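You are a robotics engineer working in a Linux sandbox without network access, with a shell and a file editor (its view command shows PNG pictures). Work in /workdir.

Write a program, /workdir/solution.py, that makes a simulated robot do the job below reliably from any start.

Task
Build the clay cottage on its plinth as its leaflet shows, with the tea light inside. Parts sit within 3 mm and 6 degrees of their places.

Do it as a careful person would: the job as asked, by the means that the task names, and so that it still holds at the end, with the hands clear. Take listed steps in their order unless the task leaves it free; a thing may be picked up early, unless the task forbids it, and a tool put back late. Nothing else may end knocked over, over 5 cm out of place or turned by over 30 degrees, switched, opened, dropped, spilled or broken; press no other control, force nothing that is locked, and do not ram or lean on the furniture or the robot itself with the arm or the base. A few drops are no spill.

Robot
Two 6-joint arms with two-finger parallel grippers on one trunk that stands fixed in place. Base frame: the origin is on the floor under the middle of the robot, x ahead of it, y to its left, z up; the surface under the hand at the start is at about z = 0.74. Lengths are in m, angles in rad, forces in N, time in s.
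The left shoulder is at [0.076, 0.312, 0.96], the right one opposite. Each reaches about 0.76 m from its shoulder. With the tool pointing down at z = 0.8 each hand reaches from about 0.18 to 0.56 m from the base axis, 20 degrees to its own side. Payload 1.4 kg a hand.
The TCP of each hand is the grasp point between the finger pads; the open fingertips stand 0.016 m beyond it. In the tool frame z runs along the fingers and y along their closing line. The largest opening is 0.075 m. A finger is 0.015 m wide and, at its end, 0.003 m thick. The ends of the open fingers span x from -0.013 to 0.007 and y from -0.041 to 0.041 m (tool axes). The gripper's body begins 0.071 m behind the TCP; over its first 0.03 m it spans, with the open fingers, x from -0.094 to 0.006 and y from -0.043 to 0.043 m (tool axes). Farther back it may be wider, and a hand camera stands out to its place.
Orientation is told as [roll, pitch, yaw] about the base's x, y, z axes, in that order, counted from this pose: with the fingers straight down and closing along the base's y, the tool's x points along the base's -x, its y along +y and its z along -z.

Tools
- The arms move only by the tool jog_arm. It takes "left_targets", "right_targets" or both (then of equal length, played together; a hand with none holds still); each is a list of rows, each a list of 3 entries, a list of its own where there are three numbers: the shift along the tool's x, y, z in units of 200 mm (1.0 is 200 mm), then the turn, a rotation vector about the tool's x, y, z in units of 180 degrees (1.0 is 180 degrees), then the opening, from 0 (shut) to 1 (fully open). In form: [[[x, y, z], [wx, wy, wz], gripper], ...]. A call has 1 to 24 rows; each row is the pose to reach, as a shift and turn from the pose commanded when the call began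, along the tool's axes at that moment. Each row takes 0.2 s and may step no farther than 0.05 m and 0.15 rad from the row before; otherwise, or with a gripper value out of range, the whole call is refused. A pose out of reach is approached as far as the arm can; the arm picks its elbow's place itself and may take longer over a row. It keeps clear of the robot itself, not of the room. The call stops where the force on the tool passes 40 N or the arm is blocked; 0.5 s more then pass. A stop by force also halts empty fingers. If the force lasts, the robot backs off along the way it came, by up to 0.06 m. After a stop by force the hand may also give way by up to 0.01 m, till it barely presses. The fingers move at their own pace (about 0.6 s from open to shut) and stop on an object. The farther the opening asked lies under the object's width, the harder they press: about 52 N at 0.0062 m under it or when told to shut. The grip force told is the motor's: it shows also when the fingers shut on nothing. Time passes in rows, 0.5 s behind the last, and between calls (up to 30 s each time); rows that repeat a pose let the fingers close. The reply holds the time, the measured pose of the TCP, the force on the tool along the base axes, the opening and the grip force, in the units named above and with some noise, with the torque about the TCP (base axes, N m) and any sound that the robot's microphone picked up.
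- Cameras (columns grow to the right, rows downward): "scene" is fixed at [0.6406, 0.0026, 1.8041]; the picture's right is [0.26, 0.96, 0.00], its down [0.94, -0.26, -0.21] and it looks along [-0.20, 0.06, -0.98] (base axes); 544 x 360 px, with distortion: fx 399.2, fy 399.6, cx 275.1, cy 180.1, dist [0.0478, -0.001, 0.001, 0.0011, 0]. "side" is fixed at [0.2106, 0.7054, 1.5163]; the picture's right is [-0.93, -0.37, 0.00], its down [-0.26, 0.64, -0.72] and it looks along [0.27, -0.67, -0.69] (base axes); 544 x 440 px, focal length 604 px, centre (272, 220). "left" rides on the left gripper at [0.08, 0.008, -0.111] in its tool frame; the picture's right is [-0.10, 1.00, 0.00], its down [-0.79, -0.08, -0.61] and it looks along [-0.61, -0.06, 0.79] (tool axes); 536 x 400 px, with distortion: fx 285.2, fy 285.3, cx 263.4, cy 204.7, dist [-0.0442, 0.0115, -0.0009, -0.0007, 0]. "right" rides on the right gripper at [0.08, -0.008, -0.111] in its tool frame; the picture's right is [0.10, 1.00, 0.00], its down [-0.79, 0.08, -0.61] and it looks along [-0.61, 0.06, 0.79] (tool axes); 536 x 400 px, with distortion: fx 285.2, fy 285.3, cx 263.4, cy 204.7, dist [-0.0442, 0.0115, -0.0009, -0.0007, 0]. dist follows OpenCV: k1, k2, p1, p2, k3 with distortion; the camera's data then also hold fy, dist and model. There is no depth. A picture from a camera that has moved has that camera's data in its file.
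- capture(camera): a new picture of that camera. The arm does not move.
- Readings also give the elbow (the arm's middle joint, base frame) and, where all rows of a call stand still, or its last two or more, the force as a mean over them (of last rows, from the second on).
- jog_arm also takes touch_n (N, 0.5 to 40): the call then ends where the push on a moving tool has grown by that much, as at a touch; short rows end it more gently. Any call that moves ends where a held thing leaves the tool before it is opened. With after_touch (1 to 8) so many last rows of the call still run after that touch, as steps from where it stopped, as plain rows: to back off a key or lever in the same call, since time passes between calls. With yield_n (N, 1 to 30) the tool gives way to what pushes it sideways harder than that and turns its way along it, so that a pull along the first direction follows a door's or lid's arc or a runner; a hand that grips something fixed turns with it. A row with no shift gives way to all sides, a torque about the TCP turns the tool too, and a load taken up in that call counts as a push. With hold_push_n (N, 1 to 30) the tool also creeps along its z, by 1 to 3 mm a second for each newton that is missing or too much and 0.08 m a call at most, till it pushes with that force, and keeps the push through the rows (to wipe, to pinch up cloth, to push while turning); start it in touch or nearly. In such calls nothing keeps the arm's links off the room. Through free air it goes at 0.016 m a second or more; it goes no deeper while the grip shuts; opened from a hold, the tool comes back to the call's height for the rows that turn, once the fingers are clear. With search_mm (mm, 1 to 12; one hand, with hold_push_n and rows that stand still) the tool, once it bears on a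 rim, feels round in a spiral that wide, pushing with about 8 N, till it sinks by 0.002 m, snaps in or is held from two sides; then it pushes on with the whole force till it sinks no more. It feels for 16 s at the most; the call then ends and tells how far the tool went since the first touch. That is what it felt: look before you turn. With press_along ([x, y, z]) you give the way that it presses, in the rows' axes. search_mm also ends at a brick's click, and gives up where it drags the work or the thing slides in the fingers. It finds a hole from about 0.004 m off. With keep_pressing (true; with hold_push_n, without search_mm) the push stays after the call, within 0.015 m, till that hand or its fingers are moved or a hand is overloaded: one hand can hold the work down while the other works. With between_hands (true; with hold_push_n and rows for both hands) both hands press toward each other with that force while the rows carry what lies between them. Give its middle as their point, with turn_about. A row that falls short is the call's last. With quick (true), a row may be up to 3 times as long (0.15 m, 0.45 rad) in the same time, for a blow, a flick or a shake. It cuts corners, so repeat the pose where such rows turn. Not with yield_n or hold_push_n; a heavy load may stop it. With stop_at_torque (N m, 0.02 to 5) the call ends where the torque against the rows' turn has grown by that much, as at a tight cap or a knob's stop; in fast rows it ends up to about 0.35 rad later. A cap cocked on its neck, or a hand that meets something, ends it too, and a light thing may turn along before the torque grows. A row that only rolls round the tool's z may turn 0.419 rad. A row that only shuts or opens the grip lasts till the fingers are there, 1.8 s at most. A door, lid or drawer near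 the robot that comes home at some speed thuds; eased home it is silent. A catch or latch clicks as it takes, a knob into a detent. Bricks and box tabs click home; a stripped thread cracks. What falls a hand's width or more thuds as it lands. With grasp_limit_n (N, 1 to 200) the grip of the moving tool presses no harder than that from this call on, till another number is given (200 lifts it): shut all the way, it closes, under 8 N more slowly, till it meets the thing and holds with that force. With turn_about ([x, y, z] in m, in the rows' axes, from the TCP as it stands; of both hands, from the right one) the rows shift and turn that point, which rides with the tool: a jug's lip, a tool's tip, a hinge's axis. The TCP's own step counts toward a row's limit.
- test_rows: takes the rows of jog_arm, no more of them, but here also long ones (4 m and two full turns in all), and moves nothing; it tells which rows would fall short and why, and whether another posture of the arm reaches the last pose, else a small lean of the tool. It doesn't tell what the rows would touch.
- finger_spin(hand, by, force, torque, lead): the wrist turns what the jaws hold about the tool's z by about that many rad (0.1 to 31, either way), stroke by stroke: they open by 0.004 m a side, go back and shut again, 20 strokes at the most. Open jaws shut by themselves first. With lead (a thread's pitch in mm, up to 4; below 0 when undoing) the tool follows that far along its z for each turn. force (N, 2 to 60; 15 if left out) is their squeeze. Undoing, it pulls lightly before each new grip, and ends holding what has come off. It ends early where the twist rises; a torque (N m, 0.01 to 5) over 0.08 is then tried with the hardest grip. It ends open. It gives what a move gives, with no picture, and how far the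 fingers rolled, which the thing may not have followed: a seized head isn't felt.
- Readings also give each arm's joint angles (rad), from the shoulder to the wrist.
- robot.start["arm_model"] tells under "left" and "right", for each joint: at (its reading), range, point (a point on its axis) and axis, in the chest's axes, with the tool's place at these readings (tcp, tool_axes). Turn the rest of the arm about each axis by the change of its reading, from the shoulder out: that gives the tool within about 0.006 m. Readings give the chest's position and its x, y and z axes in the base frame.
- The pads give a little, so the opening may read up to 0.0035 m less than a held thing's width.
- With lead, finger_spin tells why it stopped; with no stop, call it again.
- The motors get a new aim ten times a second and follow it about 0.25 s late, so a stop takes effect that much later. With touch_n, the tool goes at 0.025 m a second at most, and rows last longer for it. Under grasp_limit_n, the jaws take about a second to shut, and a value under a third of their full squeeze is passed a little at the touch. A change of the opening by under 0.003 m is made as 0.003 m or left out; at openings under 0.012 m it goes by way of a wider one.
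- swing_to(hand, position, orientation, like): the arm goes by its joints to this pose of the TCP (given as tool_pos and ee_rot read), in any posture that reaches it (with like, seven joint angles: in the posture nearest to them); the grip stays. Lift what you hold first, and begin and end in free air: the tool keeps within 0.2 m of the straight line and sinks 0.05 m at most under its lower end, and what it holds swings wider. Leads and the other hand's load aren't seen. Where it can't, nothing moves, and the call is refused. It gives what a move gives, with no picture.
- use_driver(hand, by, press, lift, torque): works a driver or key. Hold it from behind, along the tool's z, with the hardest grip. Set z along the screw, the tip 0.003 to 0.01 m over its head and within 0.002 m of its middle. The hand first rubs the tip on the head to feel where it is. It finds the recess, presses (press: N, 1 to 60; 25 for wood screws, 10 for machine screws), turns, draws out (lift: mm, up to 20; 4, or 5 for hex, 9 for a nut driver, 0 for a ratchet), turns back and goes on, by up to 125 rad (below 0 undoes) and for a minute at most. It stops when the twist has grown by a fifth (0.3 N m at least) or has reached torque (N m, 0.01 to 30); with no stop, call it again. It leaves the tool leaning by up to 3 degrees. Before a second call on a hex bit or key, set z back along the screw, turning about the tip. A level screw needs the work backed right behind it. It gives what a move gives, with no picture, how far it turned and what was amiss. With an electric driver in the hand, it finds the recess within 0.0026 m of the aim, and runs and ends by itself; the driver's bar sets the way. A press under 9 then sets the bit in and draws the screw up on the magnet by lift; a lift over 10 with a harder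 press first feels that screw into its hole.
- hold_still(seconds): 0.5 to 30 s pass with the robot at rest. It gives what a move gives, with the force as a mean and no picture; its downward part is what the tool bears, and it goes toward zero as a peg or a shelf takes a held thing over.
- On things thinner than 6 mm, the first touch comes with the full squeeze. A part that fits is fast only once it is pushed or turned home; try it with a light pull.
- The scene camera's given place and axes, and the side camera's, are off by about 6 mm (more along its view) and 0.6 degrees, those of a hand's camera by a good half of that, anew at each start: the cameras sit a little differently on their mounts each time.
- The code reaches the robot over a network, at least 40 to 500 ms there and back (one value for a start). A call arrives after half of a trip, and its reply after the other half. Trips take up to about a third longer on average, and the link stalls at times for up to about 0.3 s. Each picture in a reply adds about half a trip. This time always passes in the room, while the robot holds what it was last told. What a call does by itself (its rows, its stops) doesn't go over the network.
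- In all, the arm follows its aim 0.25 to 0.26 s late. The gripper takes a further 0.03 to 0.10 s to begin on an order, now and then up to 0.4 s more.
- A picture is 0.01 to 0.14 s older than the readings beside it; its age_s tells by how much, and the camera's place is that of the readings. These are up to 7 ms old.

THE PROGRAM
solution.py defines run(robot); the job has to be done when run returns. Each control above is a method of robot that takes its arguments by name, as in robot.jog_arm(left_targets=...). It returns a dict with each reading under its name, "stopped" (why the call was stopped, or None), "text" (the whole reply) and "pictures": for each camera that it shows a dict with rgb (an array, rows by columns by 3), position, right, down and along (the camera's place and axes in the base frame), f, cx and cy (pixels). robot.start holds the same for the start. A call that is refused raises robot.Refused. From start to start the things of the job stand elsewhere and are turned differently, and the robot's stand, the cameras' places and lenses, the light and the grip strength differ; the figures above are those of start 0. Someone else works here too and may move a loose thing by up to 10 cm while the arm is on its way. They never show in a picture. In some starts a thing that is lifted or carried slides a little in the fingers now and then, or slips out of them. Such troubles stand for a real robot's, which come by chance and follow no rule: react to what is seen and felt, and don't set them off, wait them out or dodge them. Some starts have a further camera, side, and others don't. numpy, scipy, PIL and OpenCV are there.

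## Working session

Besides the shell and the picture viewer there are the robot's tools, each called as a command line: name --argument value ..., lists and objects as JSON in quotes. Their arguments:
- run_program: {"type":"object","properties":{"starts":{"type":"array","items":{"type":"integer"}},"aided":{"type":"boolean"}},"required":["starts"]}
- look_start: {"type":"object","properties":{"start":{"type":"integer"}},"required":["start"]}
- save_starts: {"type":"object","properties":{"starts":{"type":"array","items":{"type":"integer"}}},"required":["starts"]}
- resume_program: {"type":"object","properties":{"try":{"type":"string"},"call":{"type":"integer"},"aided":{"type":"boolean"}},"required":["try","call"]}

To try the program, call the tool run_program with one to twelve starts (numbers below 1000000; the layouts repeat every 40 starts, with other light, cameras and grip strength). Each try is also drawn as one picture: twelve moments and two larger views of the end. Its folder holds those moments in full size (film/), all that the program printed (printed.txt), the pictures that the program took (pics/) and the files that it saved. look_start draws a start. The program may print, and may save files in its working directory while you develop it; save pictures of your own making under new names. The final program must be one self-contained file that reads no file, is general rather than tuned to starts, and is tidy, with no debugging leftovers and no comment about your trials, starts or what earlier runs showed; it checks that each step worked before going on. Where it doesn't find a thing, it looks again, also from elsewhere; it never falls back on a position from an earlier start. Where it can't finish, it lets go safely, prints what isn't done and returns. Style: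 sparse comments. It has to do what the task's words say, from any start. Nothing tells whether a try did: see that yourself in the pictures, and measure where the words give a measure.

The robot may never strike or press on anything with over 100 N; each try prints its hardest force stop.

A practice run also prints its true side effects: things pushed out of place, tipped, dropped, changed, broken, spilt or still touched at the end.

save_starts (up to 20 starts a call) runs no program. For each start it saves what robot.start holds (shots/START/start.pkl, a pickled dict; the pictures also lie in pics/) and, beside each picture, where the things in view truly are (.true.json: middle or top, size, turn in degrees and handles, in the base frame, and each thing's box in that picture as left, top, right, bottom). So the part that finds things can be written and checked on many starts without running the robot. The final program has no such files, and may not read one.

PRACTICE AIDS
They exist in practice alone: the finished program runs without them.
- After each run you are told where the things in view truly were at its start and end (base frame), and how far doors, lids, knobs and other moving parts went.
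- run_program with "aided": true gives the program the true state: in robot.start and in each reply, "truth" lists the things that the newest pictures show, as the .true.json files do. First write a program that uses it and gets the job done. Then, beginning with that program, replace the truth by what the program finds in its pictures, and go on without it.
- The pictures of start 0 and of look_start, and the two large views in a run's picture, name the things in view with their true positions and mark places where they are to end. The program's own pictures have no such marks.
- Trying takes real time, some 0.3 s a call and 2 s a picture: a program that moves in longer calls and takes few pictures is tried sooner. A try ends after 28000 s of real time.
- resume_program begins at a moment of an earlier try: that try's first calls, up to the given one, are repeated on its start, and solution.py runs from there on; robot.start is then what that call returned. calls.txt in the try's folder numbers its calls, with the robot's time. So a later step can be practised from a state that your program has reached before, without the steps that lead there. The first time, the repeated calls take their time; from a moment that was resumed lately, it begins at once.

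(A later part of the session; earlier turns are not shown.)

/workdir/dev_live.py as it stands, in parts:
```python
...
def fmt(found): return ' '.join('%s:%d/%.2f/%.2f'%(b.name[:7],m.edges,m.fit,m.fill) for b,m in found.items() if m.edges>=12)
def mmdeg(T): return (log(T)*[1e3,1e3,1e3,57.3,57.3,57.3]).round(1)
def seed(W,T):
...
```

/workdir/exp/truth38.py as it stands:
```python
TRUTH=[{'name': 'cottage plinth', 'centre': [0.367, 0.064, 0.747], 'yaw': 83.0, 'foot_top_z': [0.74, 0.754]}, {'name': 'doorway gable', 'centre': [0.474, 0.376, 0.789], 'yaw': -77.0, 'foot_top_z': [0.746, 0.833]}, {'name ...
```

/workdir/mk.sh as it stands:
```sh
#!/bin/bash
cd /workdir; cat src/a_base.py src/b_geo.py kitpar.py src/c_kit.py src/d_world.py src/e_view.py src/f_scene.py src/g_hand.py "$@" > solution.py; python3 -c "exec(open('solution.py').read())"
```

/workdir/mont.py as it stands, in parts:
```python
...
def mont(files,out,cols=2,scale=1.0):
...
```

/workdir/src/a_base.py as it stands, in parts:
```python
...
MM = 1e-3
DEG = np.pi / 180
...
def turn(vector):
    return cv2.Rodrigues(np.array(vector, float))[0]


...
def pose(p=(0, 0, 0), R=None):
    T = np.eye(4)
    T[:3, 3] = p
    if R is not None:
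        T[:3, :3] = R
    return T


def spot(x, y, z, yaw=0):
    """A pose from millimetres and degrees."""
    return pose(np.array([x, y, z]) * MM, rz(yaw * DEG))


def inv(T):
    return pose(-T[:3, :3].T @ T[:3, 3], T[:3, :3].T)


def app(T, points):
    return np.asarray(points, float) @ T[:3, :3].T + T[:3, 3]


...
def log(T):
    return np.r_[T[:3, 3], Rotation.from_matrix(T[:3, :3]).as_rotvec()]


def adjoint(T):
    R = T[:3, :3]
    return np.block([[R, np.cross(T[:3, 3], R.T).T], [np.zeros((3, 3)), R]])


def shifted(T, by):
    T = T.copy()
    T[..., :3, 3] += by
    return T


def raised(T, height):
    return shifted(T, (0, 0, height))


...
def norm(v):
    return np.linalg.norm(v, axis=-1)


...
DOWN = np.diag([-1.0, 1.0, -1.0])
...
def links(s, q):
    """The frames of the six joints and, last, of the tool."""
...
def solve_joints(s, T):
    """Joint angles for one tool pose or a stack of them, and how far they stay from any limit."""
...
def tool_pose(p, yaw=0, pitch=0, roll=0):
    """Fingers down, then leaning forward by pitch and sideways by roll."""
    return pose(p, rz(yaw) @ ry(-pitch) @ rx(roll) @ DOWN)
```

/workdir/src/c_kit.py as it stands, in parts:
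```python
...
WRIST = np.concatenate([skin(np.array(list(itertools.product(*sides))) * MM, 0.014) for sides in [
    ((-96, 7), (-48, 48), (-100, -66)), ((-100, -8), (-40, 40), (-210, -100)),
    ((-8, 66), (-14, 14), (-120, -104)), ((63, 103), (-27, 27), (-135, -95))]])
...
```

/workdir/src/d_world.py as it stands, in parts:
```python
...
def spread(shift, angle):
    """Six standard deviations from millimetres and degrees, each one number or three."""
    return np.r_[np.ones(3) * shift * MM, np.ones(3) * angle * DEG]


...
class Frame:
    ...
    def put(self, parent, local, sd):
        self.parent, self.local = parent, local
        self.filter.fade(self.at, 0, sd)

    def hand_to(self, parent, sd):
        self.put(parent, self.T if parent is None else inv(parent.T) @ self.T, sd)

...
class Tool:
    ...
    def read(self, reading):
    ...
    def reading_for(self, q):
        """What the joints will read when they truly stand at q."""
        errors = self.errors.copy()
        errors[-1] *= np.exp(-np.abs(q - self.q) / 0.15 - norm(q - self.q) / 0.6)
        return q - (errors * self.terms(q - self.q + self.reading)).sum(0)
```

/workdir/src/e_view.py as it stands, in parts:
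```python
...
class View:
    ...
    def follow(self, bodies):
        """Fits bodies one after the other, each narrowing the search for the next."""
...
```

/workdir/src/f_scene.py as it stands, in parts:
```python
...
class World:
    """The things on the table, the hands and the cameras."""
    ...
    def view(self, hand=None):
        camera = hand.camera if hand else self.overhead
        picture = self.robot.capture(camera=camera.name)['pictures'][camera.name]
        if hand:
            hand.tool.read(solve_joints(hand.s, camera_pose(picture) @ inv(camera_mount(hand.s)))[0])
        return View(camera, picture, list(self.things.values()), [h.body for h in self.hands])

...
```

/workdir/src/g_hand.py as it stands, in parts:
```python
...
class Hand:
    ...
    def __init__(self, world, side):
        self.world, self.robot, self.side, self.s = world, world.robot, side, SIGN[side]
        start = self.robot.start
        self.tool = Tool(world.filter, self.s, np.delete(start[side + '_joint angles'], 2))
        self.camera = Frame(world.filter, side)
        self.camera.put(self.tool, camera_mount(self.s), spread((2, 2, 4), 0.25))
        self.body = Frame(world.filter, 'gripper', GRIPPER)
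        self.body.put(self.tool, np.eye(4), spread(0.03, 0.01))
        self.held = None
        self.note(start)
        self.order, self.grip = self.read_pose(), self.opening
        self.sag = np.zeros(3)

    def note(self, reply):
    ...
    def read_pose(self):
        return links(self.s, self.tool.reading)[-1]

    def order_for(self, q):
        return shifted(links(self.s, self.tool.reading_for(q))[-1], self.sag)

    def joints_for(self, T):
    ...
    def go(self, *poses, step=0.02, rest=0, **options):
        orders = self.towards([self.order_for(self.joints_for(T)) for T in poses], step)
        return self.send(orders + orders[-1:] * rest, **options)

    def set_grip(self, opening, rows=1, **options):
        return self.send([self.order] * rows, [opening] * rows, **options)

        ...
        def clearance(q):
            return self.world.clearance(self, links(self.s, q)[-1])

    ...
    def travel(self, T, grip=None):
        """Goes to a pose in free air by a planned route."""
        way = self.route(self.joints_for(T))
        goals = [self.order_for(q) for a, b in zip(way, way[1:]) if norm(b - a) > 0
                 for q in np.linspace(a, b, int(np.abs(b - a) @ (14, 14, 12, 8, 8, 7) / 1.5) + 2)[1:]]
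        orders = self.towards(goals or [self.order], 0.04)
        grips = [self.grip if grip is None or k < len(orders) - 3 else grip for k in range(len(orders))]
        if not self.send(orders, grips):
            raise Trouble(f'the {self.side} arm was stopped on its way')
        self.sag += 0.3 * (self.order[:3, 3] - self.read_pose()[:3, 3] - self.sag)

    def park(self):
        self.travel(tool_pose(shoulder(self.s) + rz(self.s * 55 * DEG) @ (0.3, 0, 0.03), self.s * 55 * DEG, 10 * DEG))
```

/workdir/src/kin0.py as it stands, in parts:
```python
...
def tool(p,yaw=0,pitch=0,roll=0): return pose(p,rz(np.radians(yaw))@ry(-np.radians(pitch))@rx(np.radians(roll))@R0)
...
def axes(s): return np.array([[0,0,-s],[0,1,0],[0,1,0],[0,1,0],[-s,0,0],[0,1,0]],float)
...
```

```bash
cd /workdir; cat dev2.py dev_live.py exp/e6.py bundle.py fitsb.py lay.py; ls runs; head -c 1500 exp/truth38.py
```

```text
import pickle,json,glob,time,sys
from mont import mont
from lay import truth
for f in ['src/a_base.py','src/b_geo.py','kitpar.py','src/c_kit.py']: exec(compile(open('/workdir/'+f).read(),f,'exec'))
np.set_printoptions(precision=3,suppress=True,linewidth=190)
TN={'cottage plinth':'plinth','battery tea light':'tea light','side wall':'wall','clay fence':'fence','clay door':'door','roof half':'roof','roof ridge':'ridge','poplar tree':'poplar'}
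def tpose(t):
    n=TN.get(t['name'],t['name']);z={'plinth':0.754,'slotted board':0.7545,'peg board':0.7545}.get(n,t['foot_top_z'][0])
    return n,pose((*t['centre'][:2],z),rz(t['yaw']*DEG))
def titems(s): return [tpose(t) for v in truth(s%40).values() for t in v if TN.get(t['name'],t['name']) in MODELS]
def campose(p):
    u,_,v=np.linalg.svd(np.c_[p['right'],p['down'],p['along']]);return pose(p['position'],u@v)
def loadpic(f):
    p=json.load(open(f[:-4]+'.json'));p['rgb']=cv2.imread(f)[...,::-1].copy();return p
def runpics(d): return [(f.split('_')[-1][:-4],loadpic(f)) for f in sorted(glob.glob(d+'/pics/*.png'))[4:]]
def start(s): return pickle.load(open(f'/workdir/shots/{s}/start.pkl','rb'))
MATN='DARK LAWN WHITE WOOD TILE BLUE BROWN FIR LIME STONE FLAME CLOTH'.split()
for f in ['src/d_world.py','src/e_view.py']: exec(compile(open('/workdir/'+f).read(),f,'exec'))
def overlay(v,scale=2,flip=True,only=None):
    v.render();im=cv2.resize(np.uint8(v.image[...,::-1]),None,fx=scale,fy=scale,interpolation=cv2.INTER_CUBIC)
    for b,T in zip(v.shown,v.drawn):
        if only and b not in only: continue
        i,n,mat,be,co,wo=v.outline(b)
        if not len(i): continue
        uv=v.lens.pixel(app(T,b.model.points[i]));o,w=v.crossings(uv,n,3,mat,be,co);ok=((w>0.15)&(np.abs(o)<1.1)).any(1)
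        for u,k in zip(v.lens.bend(uv),ok): cv2.circle(im,tuple(np.int32(((u+0.5)*scale-0.5)*16)),13,(255,0,255) if k else (0,0,255),-1,cv2.LINE_AA,4) if not k else cv2.circle(im,tuple(np.int32(((u+0.5)*scale-0.5)*16)),10,(255,80,0),-1,cv2.LINE_AA,4)
    return im[::-1,::-1].copy() if flip else im
def fmt(found): return ' '.join('%s:%d/%.2f/%.2f'%(b.name[:7],m.edges,m.fit,m.fill) for b,m in found.items() if m.edges>=12)


import pickle,time
np.set_printoptions(precision=3,suppress=True,linewidth=190)
TN={'cottage plinth':'plinth','battery tea light':'tea light','side wall':'wall','clay fence':'fence','clay door':'door','roof half':'roof','roof ridge':'ridge','poplar tree':'poplar'}
def fmt(found): return ' '.join('%s:%d/%.2f/%.2f'%(b.name[:7],m.edges,m.fit,m.fill) for b,m in found.items() if m.edges>=12)
def mmdeg(T): return (log(T)*[1e3,1e3,1e3,57.3,57.3,57.3]).round(1)
def seed(W,T):
    for t in T:
        n=TN.get(t['name'],t['name'])
        if n not in MODELS or n=='leaflet': continue
        z={'plinth':0.754,'slotted board':0.7545,'peg board':0.7545}.get(n,t['foot_top_z'][0])
        if n in('wall','roof'): n+=' 2' if W[n+' 1'].local is not None else ' 1'
        W[n].put(None,pose((*t['centre'][:2],z),rz(t['yaw']*DEG)),spread([1,1,0.3],[0.1,0.1,1]))
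    for n in ('doorway gable','window gable','wall 1','wall 2','fence','door'): W[n].hand_to(W['slotted board'],spread([1,1,0.5],[2,1,1]))
    for n in ('ridge','chimney','poplar','round tree'): W[n].hand_to(W['peg board'],spread([1,1,0.5],[2,1,1]))
def run(robot):
    W=World(robot);L,R=W.hands;seed(W,TRUTH);W['leaflet'].put(None,spot(696,105,740,3),spread(5,1))
    OUT=[]
    def look(h,first=(),tag=None):
        pic={}
        v=W.view(h);r=v.follow([b for b in dict.fromkeys([*first,*W.things.values()]) if b.name!='leaflet']);print('  ',h.side,fmt(r))
        if tag: OUT.append(dict(tag=tag,pic=dict(rgb=np.uint8(v.image),f=v.lens.f[0],fy=v.lens.f[1],cx=v.lens.c[0],cy=v.lens.c[1],dist=v.lens.dist),C=h.camera.T,bodies={b.name:b.T for b in W.things.values()},hands=[(g.T,g.opening) for g in W.hands]))
        return r
    def aim(h,pt,dist,yaw,pitch,off=15,roll=0):
        T=tool_pose((0,0,0),yaw*DEG,pitch*DEG,roll*DEG);C=T@h.camera.local
        return shifted(T,np.array(pt)-C[:3,:3]@(0,-np.sin(off*DEG),np.cos(off*DEG))*dist-C[:3,3])
    try:
        for h in W.hands: h.park()
        for h in W.hands:
            for k,(y,p,g) in enumerate([(-40,5,0.075),(10,10,0.03),(-80,0,0.075)]):
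                h.travel(aim(h,W['plinth'].T[:3,3],0.26,y*h.s,p),g);look(h,[h.body])
            h.travel(aim(h,W['slotted board' if h.s>0 else 'peg board'].T[:3,3],0.3,0,0));look(h)
            h.park()
        for name,h,z,flip,w in [('doorway gable',L,66,90,8),('wall 1',L,48,90,8),('fence',L,30,90,7),('door',L,38,90,7),('tea light',L,20,-30,38),('ridge',R,27,90,22),('chimney',R,33,0,19),('poplar',R,48,0,25),('round tree',R,34,0,33),('roof 2',R,25,0,20)]:
            b=W[name];o=R if h is L else L
            best=None
            for a in ((0,180) if name not in('ridge','tea light','chimney','poplar','round tree') else (90,270) if name=='ridge' else range(0,360,30)):
                G=spot(0,0,z,a)@pose(R=DOWN);q,room=solve_joints(h.s,b.T@G)
                sc=min(room,0.3)+10*min(W.clearance(h,b.T@G,w*MM+0.016,ignore=[b]),0.01)-0.01*abs(q[5])
                if best is None or sc>best[0]: best=sc,G
            G=best[1];print(name,best[0])
            h.travel(raised(b.T@G,0.06),w*MM+0.016);look(h,tag=('pre',name))
            h.go(raised(b.T@G,0.025));look(h);print('err',mmdeg(inv(b.T@G)@h.T))
            h.go(b.T@G,step=0.01);look(h);print('err',mmdeg(inv(b.T@G)@h.T))
            par,loc=b.parent,b.local.copy()
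            h.set_grip(0);print('grip',h.opening,h.squeeze,h.force)
            b.hand_to(h.tool,spread(1,2));h.held=b
            h.go(raised(h.T,0.05),step=0.01);look(h,tag=('held',name));print('in hand',mmdeg(inv(G)@inv(b.local)),h.opening)
            c=np.array([0.43,0.0,0.95])
            first=True
            for spin in (0,45,90):
                T=tool_pose((0,0,0),-h.s*60*DEG,75*DEG)@pose(R=rz(h.s*spin*DEG));T=shifted(T,c-app(T@b.local,(0,0,0.012)))
                h.travel(T)
                if first:
                    for dist in (0.13,0.15,0.17,0.19):
                        V=aim(o,c,dist,h.s*70,-5,27)
                        pts=app(V,np.r_[o.body.model.skin,WRIST]);hp=np.r_[app(T,np.r_[h.body.model.skin,WRIST]),app(b.T,b.model.skin)]
                        from scipy.spatial import cKDTree
                        gap=cKDTree(hp).query(pts)[0].min();print(dist,gap,solve_joints(o.s,V)[1])
                        if gap>0.03: break
                    o.travel(raised(V,0.02));first=False
                look(o,tag=('show',name,spin))
            o.park()
            goal=(par.T if par else np.eye(4))@loc
            look(h);h.travel(raised(goal@inv(b.local),0.04));look(h,tag=('back',name))
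            hh=0.012 if par else 0.004
            for k in range(4):
                goal=(par.T if par else np.eye(4))@loc
                h.go(raised(goal@inv(b.local),hh),step=0.01);look(h);print('err',mmdeg(inv(goal)@b.T))
                if norm(log(inv(goal)@b.T)[:2])<0.0007: break
            h.go(raised(goal@inv(b.local),-0.001),step=0.005);look(h);print('down',mmdeg(inv(goal)@b.T),h.force)
            b.hand_to(par,spread(1,2));h.held=None
            h.set_grip(w*MM+0.014);h.go(raised(h.T,0.06),step=0.015);look(h,tag=('after',name));print('after',mmdeg(inv(goal)@b.T))
            h.park()
    except Exception as e:
        import traceback;print(traceback.format_exc())
    pickle.dump(OUT,open('log.pkl','wb'))
exec(open('/workdir/dev1.py').read())
def bmeas(v,models,R,gate):
    if 'subs' in v: return [m for u in v['subs'] for m in bmeas({**u,'T':v['T']},models,R,gate)]
    p=v['pic'];lens=Lens(p);img=p['rgb'].astype(np.float32)
    items=[(models[k],v['T']@O) for k,O in v['items']]
    buf=draw(lens,items+list(v.get('occl',[])));out=[]
    for j,(k,O) in enumerate(v['items']):
        m=models[k];i,uv,n,fr=vis(lens,items,j,buf,v.get('tol',0.002))
        if len(i)==0: continue
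        def at(o):
            px=np.round(uv+o*n).astype(int);px[:,0]=px[:,0].clip(0,lens.w-1);px[:,1]=px[:,1].clip(0,lens.h-1)
            return buf[1][px[:,1],px[:,0]],buf[2][px[:,1],px[:,0]]
        s,P=profiles(lens,img,uv,n,R);d,w,G,A,B=cands(s,P,4)
        w=np.minimum(w/12,1)*(w>3)*gate(dict(v=v,j=j,m=m,i=i,fr=fr,G=G,A=A,B=B,lo=at(-2.5),hi=at(2.5),n=len(items),uv=uv))
        ok=w.max(1)>0
        out.append((k,O,i[ok],uv[ok],n[ok],d[ok],w[ok]))
    return out
def bsolve(v,models,ms,sigs):
    lens=Lens(v['pic'])
    uv,n,d,w=[np.concatenate([m[c] for m in ms]) for c in (3,4,5,6)]
    Xo=np.concatenate([app(O,models[k].points[i]) for k,O,i,*_ in ms])
    for sg in sigs:
        X=app(v['T'],Xo);e=d-((lens.pixel(X)-uv)*n).sum(1)[:,None]
        k=w*np.exp(-0.5*(e/sg)**2);k/=k.sum(1,keepdims=True)+0.1
        W=k.sum(1);r=(k*e).sum(1)/W.clip(1e-9);g,J=jpose(lens,X,n)
        H=J.T@(J*W[:,None])/sg**2/10;b=J.T@(W*r)/sg**2/10
        if 'T0' in v:
            D=v['T0']@inv(v['T']);L=np.diag(1/np.array(v['sd'])**2);H+=L;b+=L@np.r_[D[:3,3],logr(D[:3,:3])]
        else: H+=np.diag([1/.01**2]*3+[1/.05**2]*3)
        v['T']=se3(np.linalg.solve(H,b))@v['T']
    return W,r,g,J
def bcoarse(v,models,gate,R=30):
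    ms=bmeas(v,models,R+5,gate);n,d,w=[np.concatenate([m[c] for m in ms]) for c in (4,5,6)];best=[]
    for dx in range(-R,R+1,2):
        for dy in range(-R,R+1,2):
            e=d-(n@[dx,dy])[:,None];best.append(((w*np.exp(-0.5*(e/2.5)**2)).max(1).sum(),dx,dy))
    _,dx,dy=max(best);v['T']=pose(R=rv([-dy/290,dx/290,0]))@v['T']
def bundle(build,par,free,views,gate,sched,damp=1.0):
    for R,sigs in sched:
        models=[m.done() for m in build(par)];dV=[[] for m in models]
        for k in free:
            for a,(m,m2) in enumerate(zip(models,build({**par,k:par[k]+0.01}))):
                D=(np.array(m2.verts)-m.verts)/0.01;dV[a].append(D[m.ends[:,0]]*(1-m.share)+D[m.ends[:,1]]*m.share)
        dV=[np.array(a) for a in dV];H=np.eye(len(free))*damp;b=np.zeros(len(free));st=[];sg=sigs[-1]
        for v in views:
            ms=bmeas(v,models,R,gate);W,r,g,J=bsolve(v,models,ms,sigs);o=0;A=[]
            for k,O,i,*_ in ms:
                A.append(np.einsum('knc,nc->nk',dV[k][:,i],g[o:o+len(i)]@(v['T']@O)[:3,:3]));o+=len(i)
            sw=np.sqrt(W/10)[:,None]/sg;A=np.concatenate(A)*sw;Jw=J*sw;rw=r*sw[:,0]
            if 'T0' in v:
                D=v['T0']@inv(v['T']);L=np.diag(1/np.array(v['sd']))
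                A=np.r_[A,np.zeros((6,len(free)))];Jw=np.r_[Jw,L];rw=np.r_[rw,L@np.r_[D[:3,3],logr(D[:3,:3])]]
            A-=Jw@np.linalg.lstsq(Jw,A,rcond=None)[0]
            H+=A.T@A;b+=A.T@rw;st.append((W.mean(),np.sqrt((W*r*r).sum()/W.sum())))
        x=np.linalg.solve(H,b)
        for k,val in zip(free,x): par[k]+=val
        print(np.mean(st,0))
    sd=np.sqrt(np.diag(np.linalg.inv(H)))
    print(', '.join('%s=%.2f(%.2f)'%(k,par[k],s) for k,s in zip(free,sd)))
    return [m.done() for m in build(par)],np.array(st)
def bshow(v,models,scale=2,crop=None): return overlay(v['pic'],[(models[k],v['T']@O) for k,O in v['items']],scale,crop=crop)
exec(open('/workdir/bundle.py').read());exec(open('/workdir/calib0.py').read());exec(open('/workdir/src/grip0.py').read())
log=pickle.load(open('runs/006_start38/log.pkl','rb'))
par=dict(hx=98,hy=73,r=6,h=15)
def build(P):
    g=type('P',(),P);return [Model().prism(rounded(g.hx,g.hy,g.r,3),-g.h,0,1)]
def wood(c): return (c[...,0]>c[...,1]*1.04)&(c[...,1]>c[...,2]*1.08)
def gate(c):
    a,b=c['lo'][0]==0,c['hi'][0]==0;bg=(c['lo'][0]<0)|(c['hi'][0]<0)
    ins=np.where(a[:,None,None],c['A'],c['B']);out=np.where(a[:,None,None],c['B'],c['A'])
    return (bg&(a!=b))[:,None]*wood(ins)*(out[...,1]>out[...,0])+(a&b)[:,None]*wood(ins)*wood(out)*0.5
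B=pose((0.433,0.312,0.755),rz(np.radians(-77)));V=[]
for l in log[40:52]:
    v=dict(pic=l[4],T=inv(truecam('left',l[4],l[3]))@B,items=[(0,np.eye(4))],occl=gripitems(inv(camx(1)@se3(OFF['left'][1])),0.075));V.append(v)
    v['T0']=v['T'].copy();v['sd']=[0.015]*3+[0.02]*3
M=[m.done() for m in build(par)]
for v in V:
    bcoarse(v,M,gate)
    for R,sg in [(16,[6,5,4,4,3,3]),(10,[3,2,2,2,1.5,1.5])]: bsolve(v,M,bmeas(v,M,R,gate),sg)
M,st=bundle(build,par,['hy','r','h'],V,gate,[(5,[1.5,1,1])]*2+[(3,[1,0.7])]*2,0.3)
print(st.T)
pickle.dump([v['T'] for v in V],open('sbfit.pkl','wb'))
res=0.00022;out=[]
for k in (5,7,10):
  row=[]
  for y,z0,z1 in ((0.051,0,0.085),(-0.004,0,0.052),(-0.0585,0,0.04)):
    T=V[k]['T']@pose((0,y,0),rx(np.pi/2))
    row.append(grid(rect(V[k]['pic'],T,-0.11,0.11,z0-0.002,z1,res),-0.11,z1,res))
  out.append(np.vstack(row))
mont(out+[bshow(V[5],M,1.8)],'v/a.png',2)
import json,glob,pickle,numpy as np
def truth(s):
    T={}
    for f in glob.glob(f'shots/{s}/pics/*.true.json'):
        for t in json.load(open(f))['things']:
            k=t['name']
            T.setdefault(k,[])
            if not any(np.allclose(t['centre'],u['centre']) for u in T[k]): T[k].append(t)
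    return T
if __name__=='__main__':
  names=set();keys=set()
  for s in range(40):
    T=truth(s);names|=set(T)
    for v in T.values():
        for t in v: keys|=set(t)
    d=pickle.load(open(f'shots/{s}/start.pkl','rb'))
    f=lambda n:' '.join('(%.3f %.3f %4d)'%(*t['centre'][:2],t['yaw']) for t in T.get(n,[]))
    print(s,'PL',f('cottage plinth'),'SB',f('slotted board'),'PB',f('peg board'),'TL',f('battery tea light'),'RF',f('roof half'),T['cottage plinth'][0]['foot_top_z'], list(d['pictures']))
  print(names,keys)
  for n in names:
    print(n,set(tuple(t['size']) for s in range(40) for t in truth(s).get(n,[])))
002_start1
004_start0
005_start0
006_start38
007_start38
008_start38
009_start38
TRUTH=[{'name': 'cottage plinth', 'centre': [0.367, 0.064, 0.747], 'yaw': 83.0, 'foot_top_z': [0.74, 0.754]}, {'name': 'doorway gable', 'centre': [0.474, 0.376, 0.789], 'yaw': -77.0, 'foot_top_z': [0.746, 0.833]}, {'name': 'window gable', 'centre': [0.498, 0.274, 0.789], 'yaw': -77.0, 'foot_top_z': [0.746, 0.832]}, {'name': 'side wall', 'centre': [0.421, 0.363, 0.773], 'yaw': -77.0, 'foot_top_z': [0.746, 0.801]}, {'name': 'side wall', 'centre': [0.444, 0.262, 0.773], 'yaw': -77.0, 'foot_top_z': [0.746, 0.801]}, {'name': 'clay door', 'centre': [0.391, 0.249, 0.768], 'yaw': -77.0, 'foot_top_z': [0.746, 0.791]}, {'name': 'clay fence', 'centre': [0.367, 0.35, 0.763], 'yaw': -77.0, 'foot_top_z': [0.746, 0.78]}, {'name': 'roof half', 'centre': [0.559, -0.204, 0.752], 'yaw': 107.0, 'foot_top_z': [0.74, 0.763]}, {'name': 'roof half', 'centre': [0.442, -0.173, 0.752], 'yaw': 177.0, 'foot_top_z': [0.74, 0.763]}, {'name': 'roof ridge', 'centre': [0.309, -0.119, 0.756], 'yaw': -89.0, 'foot_top_z': [0.746, 0.767]}, {'name': 'chimney', 'centre': [0.309, -0.166, 0.763], 'yaw': -89.0, 'foot_top_z':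 [0.747, 0.779]}, {'name': 'poplar tree', 'centre': [0.31, -0.211, 0.78], 'yaw': -89.0, 'foot_top_z': [0.744, 0.816]}, {'name': 'round tree', 'centre': [0.31, -0.256, 0.766], 'yaw': -89.0, 'foot_top_z': [0.744, 0.788]}, {'name': 'battery tea light', 'centre': [0.234, 0.114, 0.758], 'yaw': 120.0, 'foot_top_z': [0.74, 0.776]}, {'name': 'peg board', 'centre': [0.31, -0.186, 0.747], 'yaw': -89.0, 'foot
```

View /workdir/start0/pics/000_scene.png

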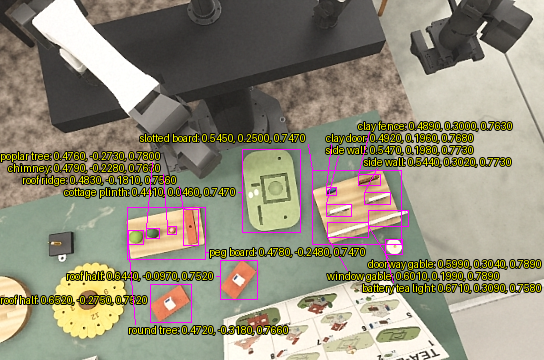

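View /workdir/start0/pics/000_side.png

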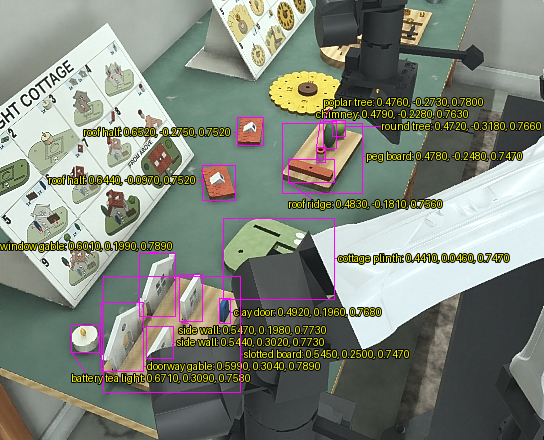

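```bash
cd /workdir; ls v runs/*/ | head -120; for d in runs/*; do echo $d $(ls $d/pics | wc -l); done; cat mont.py
```

```text
runs/002_start1/:
pics

runs/004_start0/:
calls.txt
film
film.png
out.pkl
pics
printed.txt
solution.py

runs/005_start0/:
calls.txt
film
film.png
log.pkl
pics
printed.txt
solution.py

runs/006_start38/:
calls.txt
film
film.png
log.pkl
pics
printed.txt
solution.py

runs/007_start38/:
calls.txt
film
film.png
log.pkl
pics
printed.txt
solution.py

runs/008_start38/:
calls.txt
film
film.png
pics
printed.txt
solution.py

runs/009_start38/:
calls.txt
film
film.png
log.pkl
pics
printed.txt
solution.py

v:
a.png
b.png
c.png
d.png
runs/002_start1 8
runs/004_start0 44
runs/005_start0 8
runs/006_start38 152
runs/007_start38 62
runs/008_start38 60
runs/009_start38 32
import sys,cv2,numpy as np
def mont(files,out,cols=2,scale=1.0):
    ims=[cv2.imread(f) if isinstance(f,str) else f for f in files]
    ims=[i for i in ims if i is not None]
    ims=[cv2.resize(i,None,fx=scale,fy=scale,interpolation=cv2.INTER_CUBIC if scale>1 else cv2.INTER_AREA) for i in ims]
    h=max(i.shape[0] for i in ims);w=max(i.shape[1] for i in ims)
    rows=(len(ims)+cols-1)//cols
    o=np.zeros((rows*h,cols*w,3),np.uint8)
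    for k,i in enumerate(ims):
        r,c=divmod(k,cols);o[r*h:r*h+i.shape[0],c*w:c*w+i.shape[1]]=i
    cv2.imwrite(out,o)
if __name__=='__main__':
    mont(sys.argv[4:],sys.argv[1],int(sys.argv[2]),float(sys.argv[3]))
```

```bash
cd /workdir; python3 -c "
from mont import mont
import glob,cv2
fs=sorted(glob.glob('runs/004_start0/pics/*.png'))[4:]
print([f.split('/')[-1] for f in fs])
mont([cv2.imread(f)[::-1,::-1].copy() for f in fs],'v/a.png',7,0.45)"
```

```text
['002_right.png', '005_right.png', '008_right.png', '010_right.png', '014_right.png', '016_right.png', '018_right.png', '022_right.png', '024_right.png', '027_right.png', '030_right.png', '033_right.png', '037_left.png', '039_left.png', '041_left.png', '044_left.png', '046_left.png', '048_scene.png']
```

View /workdir/v/a.png

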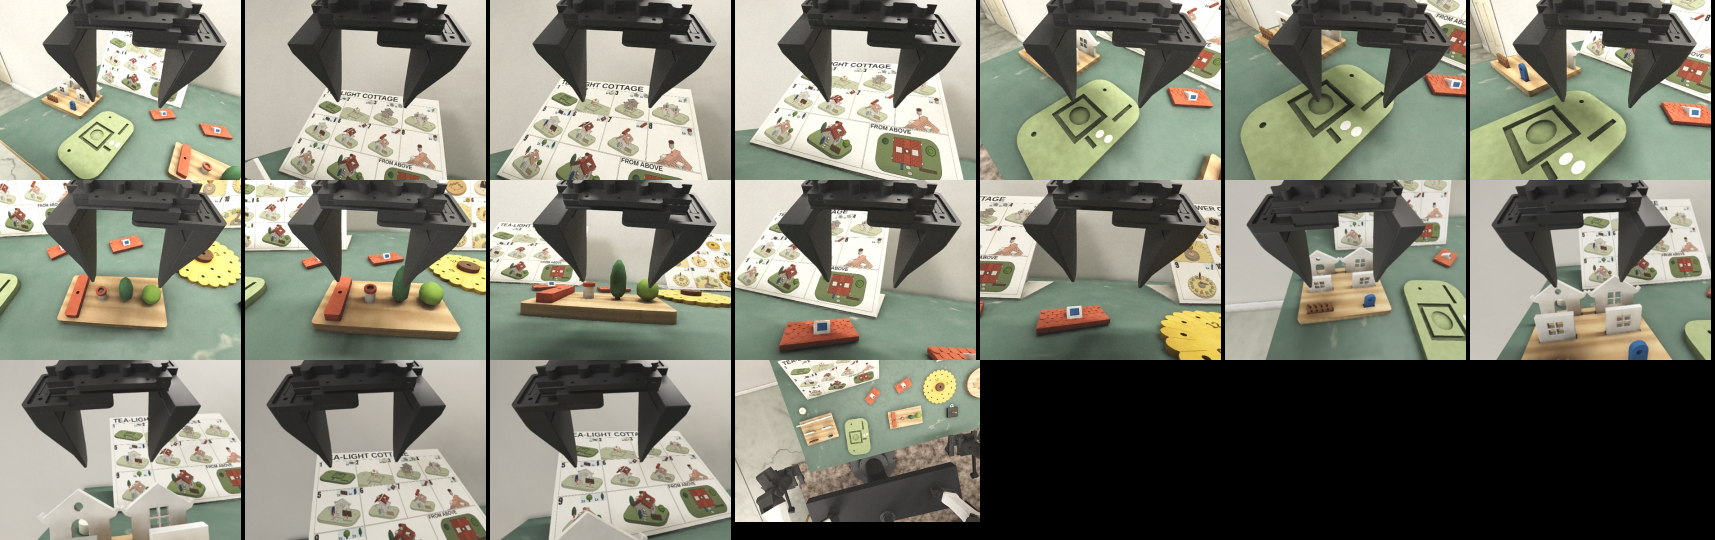

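```bash
cd /workdir; python3 -c "
from mont import mont
import glob,cv2
a=cv2.imread('runs/004_start0/pics/010_right.png')[::-1,::-1][130:400,30:500]
b=cv2.imread('runs/004_start0/pics/008_right.png')[::-1,::-1][160:400,30:500]
mont([a.copy(),b.copy()],'v/a.png',1,3)"
```

```text
(no output)
```

View /workdir/v/a.png

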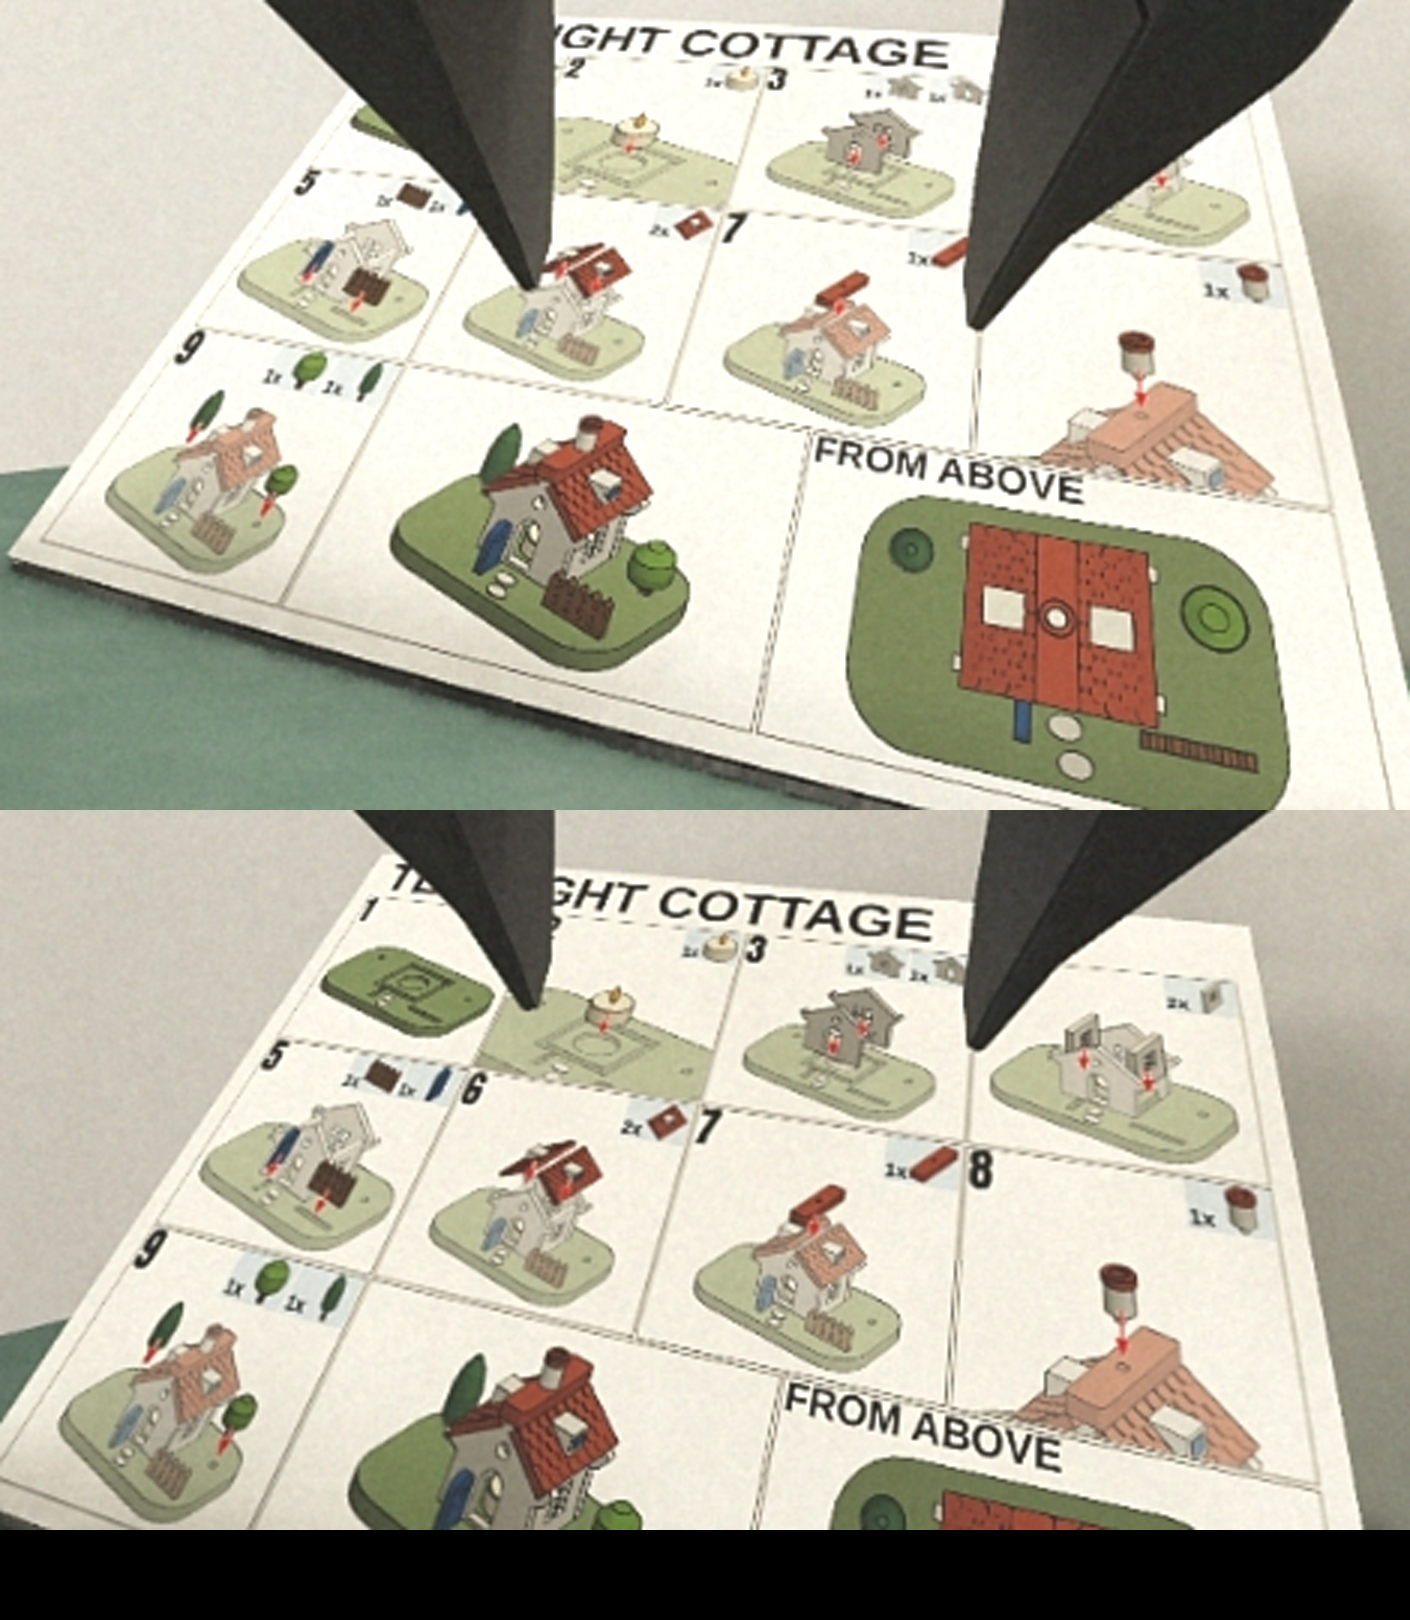

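```bash
cd /workdir; python3 - <<'E'
s=open('src/g_hand.py').read()
s=s.replace("""        self.sag = np.zeros(3)
""","""        self.lag = np.zeros(6)
""")
s=s.replace("""        return shifted(links(self.s, self.tool.reading_for(q))[-1], self.sag)
""","""        T = links(self.s, self.tool.reading_for(q))[-1]
        return pose(T[:3, 3] + self.lag[:3], turn(self.lag[3:]) @ T[:3, :3])

    def learn_lag(self, share=1.0):
        self.lag += share * (difference(self.order, self.read_pose()) - self.lag)
""")
s=s.replace("""        self.sag += 0.3 * (self.order[:3, 3] - self.read_pose()[:3, 3] - self.sag)
""","""        self.learn_lag(0.5)
""")
open('src/g_hand.py','w').write(s)
s=open('src/a_base.py').read()
s=s.replace("""def adjoint(T):""","""def difference(A, B):
    \"\"\"The shift and the turn that lead from B to A, along the outer axes.\"\"\"
    return log(pose(A[:3, 3] - B[:3, 3], A[:3, :3] @ B[:3, :3].T))


def adjoint(T):""")
open('src/a_base.py','w').write(s)
E
cat > exp/e7.py <<'E'
from scipy.spatial import cKDTree
def armpts(s,q):
    F=links(s,q);P=[f[:3,3] for f in F[1:5]];return np.concatenate([np.linspace(a,b,8) for a,b in zip(P,P[1:])])
def run(robot):
    W=World(robot);L,R=W.hands;seed(W,TRUTH);W['leaflet'].put(None,spot(696,105,740,3),spread(5,1))
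    OUT=[];rng=np.random.default_rng(0)
    def look(h,first=(),tag=None):
        v=W.view(h);r=v.follow([b for b in dict.fromkeys([*first,*W.things.values()]) if b.name!='leaflet']);print('  ',h.side,fmt(r))
        if tag: OUT.append(dict(tag=tag,pic=dict(rgb=np.uint8(v.image),f=v.lens.f[0],fy=v.lens.f[1],cx=v.lens.c[0],cy=v.lens.c[1],dist=v.lens.dist),C=h.camera.T,bodies={b.name:b.T for b in W.things.values()},hands=[(g.T,g.opening) for g in W.hands]))
        return r
    def aim(h,pt,dist,yaw,pitch,off=15,roll=0):
        T=tool_pose((0,0,0),yaw*DEG,pitch*DEG,roll*DEG);C=T@h.camera.local
        return shifted(T,np.array(pt)-C[:3,:3]@(0,-np.sin(off*DEG),np.cos(off*DEG))*dist-C[:3,3])
    def showposes(h,o,b,d,zc):
        best=None;d=np.array(d)/norm(np.array(d));u=rng.uniform
        for k in range(4000):
            c=np.array([u(0.36,0.48),u(-0.08,0.08),u(0.9,1.05)])
            V=aim(o,c,u(0.1,0.15),h.s*u(20,100),u(0,70),u(24,30),u(-30,30));qo,ro=solve_joints(o.s,V)
            if ro<0.12: continue
            e=(V@o.camera.local)[:3,3]-c;dist=norm(e);e/=dist
            R0=Rotation.align_vectors([e],[d])[0].as_matrix()
            for sp in rng.uniform(0,6.28,4):
                B=pose(R=turn(e*sp)@R0);B=shifted(B,c-app(B,(0,0,zc)));T=B@inv(b.local);qh,rh=solve_joints(h.s,T)
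                if rh<0.12 or T[2,2]>0.3: continue
                pts=app(V,np.r_[o.body.model.skin,WRIST][::3]);hp=np.r_[app(T,np.r_[h.body.model.skin,WRIST][::3]),app(B,b.model.skin)]
                gap=cKDTree(hp).query(pts)[0].min();g2=cKDTree(np.r_[hp,armpts(h.s,qh)]).query(armpts(o.s,qo))[0].min();g3=cKDTree(pts).query(armpts(h.s,qh))[0].min()
                if gap<0.025 or min(g2,g3)<0.1 or min(pts[:,2].min(),hp[:,2].min())<0.86: continue
                sc=-dist
                if best is None or sc>best[0]: best=sc,T,V,gap
            if best and k>700: break
        return best
    def fine(h,goal,n=1,step=0.01):
        for k in range(n):
            h.go(goal(),step=step);h.learn_lag();look(h);print('err',mmdeg(inv(goal())@h.T),h.force)
    try:
        for h in W.hands: h.park()
        for h in W.hands:
            for k,(y,p,g) in enumerate([(-40,5,0.075),(10,10,0.03),(-80,0,0.075)]):
                h.travel(aim(h,W['plinth'].T[:3,3],0.26,y*h.s,p),g);look(h,[h.body])
            h.travel(aim(h,W['slotted board' if h.s>0 else 'peg board'].T[:3,3],0.3,0,0));look(h)
            h.park()
        X,Y=(1,0,0),(0,1,0)
        for name,h,z,w,zc,dirs in [('doorway gable',L,70,8,15,[Y,X]),('wall 1',L,50,8,10,[Y,X]),('fence',L,32,7,8,[Y,X]),('door',L,38,7,10,[Y,X]),('tea light',L,22,38,12,[Y,(1,0,-0.6)]),('ridge',R,28,22,8,[X,Y,(1,0.5,-0.8)]),('chimney',R,33,19,12,[X]),('poplar',R,48,25,20,[X]),('round tree',R,34,33,15,[X]),('roof 2',R,25,20,8,[X,Y,(0.3,0.3,-1)])]:
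            b=W[name];o=R if h is L else L
            best=None
            for a in ((0,180) if name not in('ridge','tea light','chimney','poplar','round tree') else (90,270) if name=='ridge' else range(0,360,30)):
                G=spot(0,0,z,a)@pose(R=DOWN);q,room=solve_joints(h.s,b.T@G)
                sc=min(room,0.3)+10*min(W.clearance(h,b.T@G,w*MM+0.016,ignore=[b]),0.01)-0.01*abs(q[5])
                if best is None or sc>best[0]: best=sc,G
            G=best[1];print(name,best[0])
            h.travel(raised(b.T@G,0.06),w*MM+0.018);look(h,tag=('pre',name))
            fine(h,lambda:raised(b.T@G,0.035));fine(h,lambda:raised(b.T@G,0.02));fine(h,lambda:b.T@G)
            par,loc=b.parent,b.local.copy()
            h.set_grip(0);print('grip',h.opening,h.squeeze,h.force)
            b.hand_to(h.tool,spread(1,2));h.held=b
            h.go(raised(h.T,0.05),step=0.01);look(h,tag=('held',name));print('in hand',mmdeg(inv(G)@inv(b.local)),h.opening)
            for d in dirs:
                r=[x for x in (showposes(h,o,b,d,zc*MM),showposes(h,o,b,np.array(d)*(-1,-1,1),zc*MM)) if x]
                if not r: print('no show',d);continue
                sc,T,V,gap=max(r,key=lambda x:x[0]);print('show',d,sc,gap)
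                h.travel(T);back=shifted(V,-0.06*V[:3,2])
                try: o.travel(back)
                except Trouble: o.travel(V);back=V
                o.go(V);look(o,tag=('show',name,d));o.go(back);o.park()
            goal=lambda hh:raised((par.T if par else np.eye(4))@loc@inv(b.local),hh)
            look(h);h.travel(goal(0.045));look(h,tag=('back',name))
            hh=0.012 if par else 0.004
            fine(h,lambda:goal(0.025))
            for k in range(4):
                fine(h,lambda:goal(hh))
                if norm(log(inv(goal(hh))@h.T)[:2])<0.0006: break
            h.go(goal(-0.002),step=0.005);look(h);print('down',mmdeg(inv(goal(0))@h.T),h.force)
            b.hand_to(par,spread(1,2));h.held=None
            h.set_grip(w*MM+0.014);h.go(raised(h.T,0.06),step=0.015);look(h,tag=('after',name));print('after',mmdeg(inv((par.T if par else np.eye(4))@loc)@b.T))
            h.park()
    except Exception as e:
        import traceback;print(traceback.format_exc())
    pickle.dump(OUT,open('log.pkl','wb'))
E
./mk.sh dev_live.py exp/truth38.py exp/e7.py
```

```text
(no output)
```

run_program --starts '[38]'

```text
start 38: the program ran to its end; ended at 903 s after 455 calls; force stops 1, the hardest at 40 N; side effects: none; picture: runs/010_start38/film.png
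truly, at the start (base frame, m): cottage plinth middle [0.367, 0.064, 0.747], turned 83.0 degrees; doorway gable middle [0.474, 0.376, 0.789], turned -77.0 degrees; window gable middle [0.498, 0.274, 0.789], turned -77.0 degrees; side wall middle [0.421, 0.363, 0.773], turned -77.0 degrees; side wall middle [0.444, 0.262, 0.773], turned -77.0 degrees; clay door middle [0.391, 0.249, 0.768], turned -77.0 degrees; clay fence middle [0.367, 0.35, 0.763], turned -77.0 degrees; roof half middle [0.559, -0.204, 0.752], turned 107.0 degrees; roof half middle [0.442, -0.173, 0.752], turned 177.0 degrees; roof ridge middle [0.309, -0.119, 0.756], turned -89.0 degrees; chimney middle [0.309, -0.166, 0.763], turned -89.0 degrees; poplar tree middle [0.31, -0.211, 0.78], turned -89.0 degrees; round tree middle [0.31, -0.256, 0.766], turned -89.0 degrees; battery tea light middle [0.234, 0.114, 0.758], turned 120.0 degrees; peg board middle [0.31, -0.186, 0.747], turned -89.0 degrees; slotted board middle [0.433, 0.312, 0.747], turned -77.0 degrees
truly, at the end (base frame, m): cottage plinth middle [0.367, 0.064, 0.747], turned 83.0 degrees; doorway gable middle [0.481, 0.376, 0.789], turned -77.0 degrees; window gable middle [0.501, 0.274, 0.789], turned -77.0 degrees; side wall middle [0.421, 0.364, 0.773], turned -77.0 degrees; side wall middle [0.444, 0.262, 0.773], turned -77.0 degrees; clay door middle [0.391, 0.248, 0.768], turned -78.0 degrees; clay fence middle [0.367, 0.351, 0.763], turned -77.0 degrees; roof half middle [0.559, -0.204, 0.752], turned 107.0 degrees; roof half middle [0.446, -0.172, 0.752], turned 176.0 degrees; roof ridge middle [0.309, -0.118, 0.756], turned -89.0 degrees; chimney middle [0.309, -0.166, 0.763], turned -99.0 degrees; poplar tree middle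 [0.31, -0.21, 0.78], turned -89.0 degrees; round tree middle [0.277, -0.236, 0.776], turned -166.0 degrees; battery tea light middle [0.234, 0.115, 0.758], turned 121.0 degrees; clock movement middle [0.292, -0.461, 0.774], turned -98.0 degrees; clock case middle [0.399, -0.63, 0.755], turned -90.0 degrees
oof 1:110/0.71/0.93 roof 2:221/0.82/0.88 chimney:68/0.82/0.70 poplar:85/0.77/0.97 round t:44/0.90/1.00
err [ 0.3  1.8 -5.4 -0.2  0.2  0.1] [-0.8 -1.2 14. ]
   right peg boa:80/1.00/1.00 roof 1:112/0.78/0.97 roof 2:222/0.83/0.89 chimney:61/0.76/0.68 poplar:80/0.78/1.00 round t:44/0.96/1.00
err [ 0.3  1.8 -5.4 -0.3  0.5  0.2] [ 0.1 -2.9 17.4]
   right peg boa:81/0.30/0.94 roof 1:90/0.40/0.88 roof 2:211/0.41/0.76 chimney:64/0.19/0.71 poplar:86/0.22/0.89 round t:44/0.95/1.00
down [  1.7   0.9 -14.   -0.1   1.2   0.4] [-2.2 -5.9 32.7]
   right peg boa:88/0.90/0.90 roof 1:135/0.80/0.95 roof 2:243/0.87/0.90 chimney:93/0.69/0.74 poplar:83/0.78/1.00 round t:77/0.03/0.13
after [-1.7 -0.2 14.1 -0.6  1.1 -0.4]
roof 2 0.39660268867029214
   right plinth:61/1.00/1.00 roof 1:245/0.67/0.87 roof 2:337/0.76/0.93
   right plinth:43/1.00/1.00 roof 1:185/0.72/0.85 roof 2:317/0.75/0.93
err [-1.  -0.5  3.1  0.6 -0.5  0.2] [-2.6 -1.   0.5]
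   right plinth:31/1.00/1.00 roof 1:137/0.76/0.86 roof 2:312/0.83/0.94
err [-0.2  1.7 -0.8 -0.  -0.1  0.2] [0.2 0.  0.7]
   right roof 1:60/0.99/1.00 roof 2:301/0.88/0.91
err [-0.1  1.5 -0.8 -0.1 -0.2  0. ] [ 0.8  0.6 -0.2]
grip 0.0189 54.8 [0.5 0.2 1.2]
   right plinth:65/0.99/1.00 roof 1:109/0.59/0.97 roof 2:254/0.89/0.93
in hand [-0.3  0.1 -0.7  0.   0.4  0.1] 0.0189
show (1, 0, 0) -0.11288399316369552 0.026745894938210814
   left roof 2:82/0.94/0.94
show (0, 1, 0) -0.11674572651751974 0.03399635805072766
   left peg boa:36/0.88/0.76 roof 1:389/0.84/0.91 roof 2:55/0.76/0.88 ridge:23/0.61/0.80 poplar:58/0.95/1.00 round t:77/0.00/0.17
show (0.3, 0.3, -1) -0.147798253125191 0.02942287049781777
   left roof 2:120/0.98/1.00
   right roof 2:265/0.79/0.99
   right plinth:64/1.00/1.00 roof 1:145/0.76/1.00 roof 2:254/0.90/0.94
   right plinth:51/1.00/1.00 roof 1:103/0.63/1.00 roof 2:254/0.91/0.94
err [-1.4  1.8 -6.  -0.7 -1.  -0.1] [ 0.1 -0.2 -0.4]
   right roof 1:36/1.00/1.00 roof 2:254/0.90/0.94
err [ 1.7 -0.7  1.   0.4  0.6  0.3] [-1.3  0.4 -0.8]
   right roof 1:35/1.00/1.00 roof 2:254/0.90/0.94
err [-1.6  0.7  1.7  0.2 -0.3  0.2] [ 3.2  0.3 -0.8]
   right roof 1:28/1.00/1.00 roof 2:255/0.88/0.94
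err [1.4 0.1 3.  0.1 0.1 0.3] [-1.3 -0.9 -0.4]
   right roof 1:35/0.97/1.00 roof 2:255/0.90/0.94
err [0.2 0.4 0.4 0.1 0.1 0.3] [-1.5 -0.9 -1.5]
   right roof 1:37/1.00/1.00 roof 2:255/0.90/0.95
down [-2.6  1.3 -2.3 -0.2 -0.7  0.2] [ 0.9  0.3 -0.3]
   right plinth:63/0.99/1.00 roof 1:206/0.66/0.88 roof 2:337/0.82/0.94
after [-2.5 -1.3  0.7  0.1 -0.4  0.1]
```

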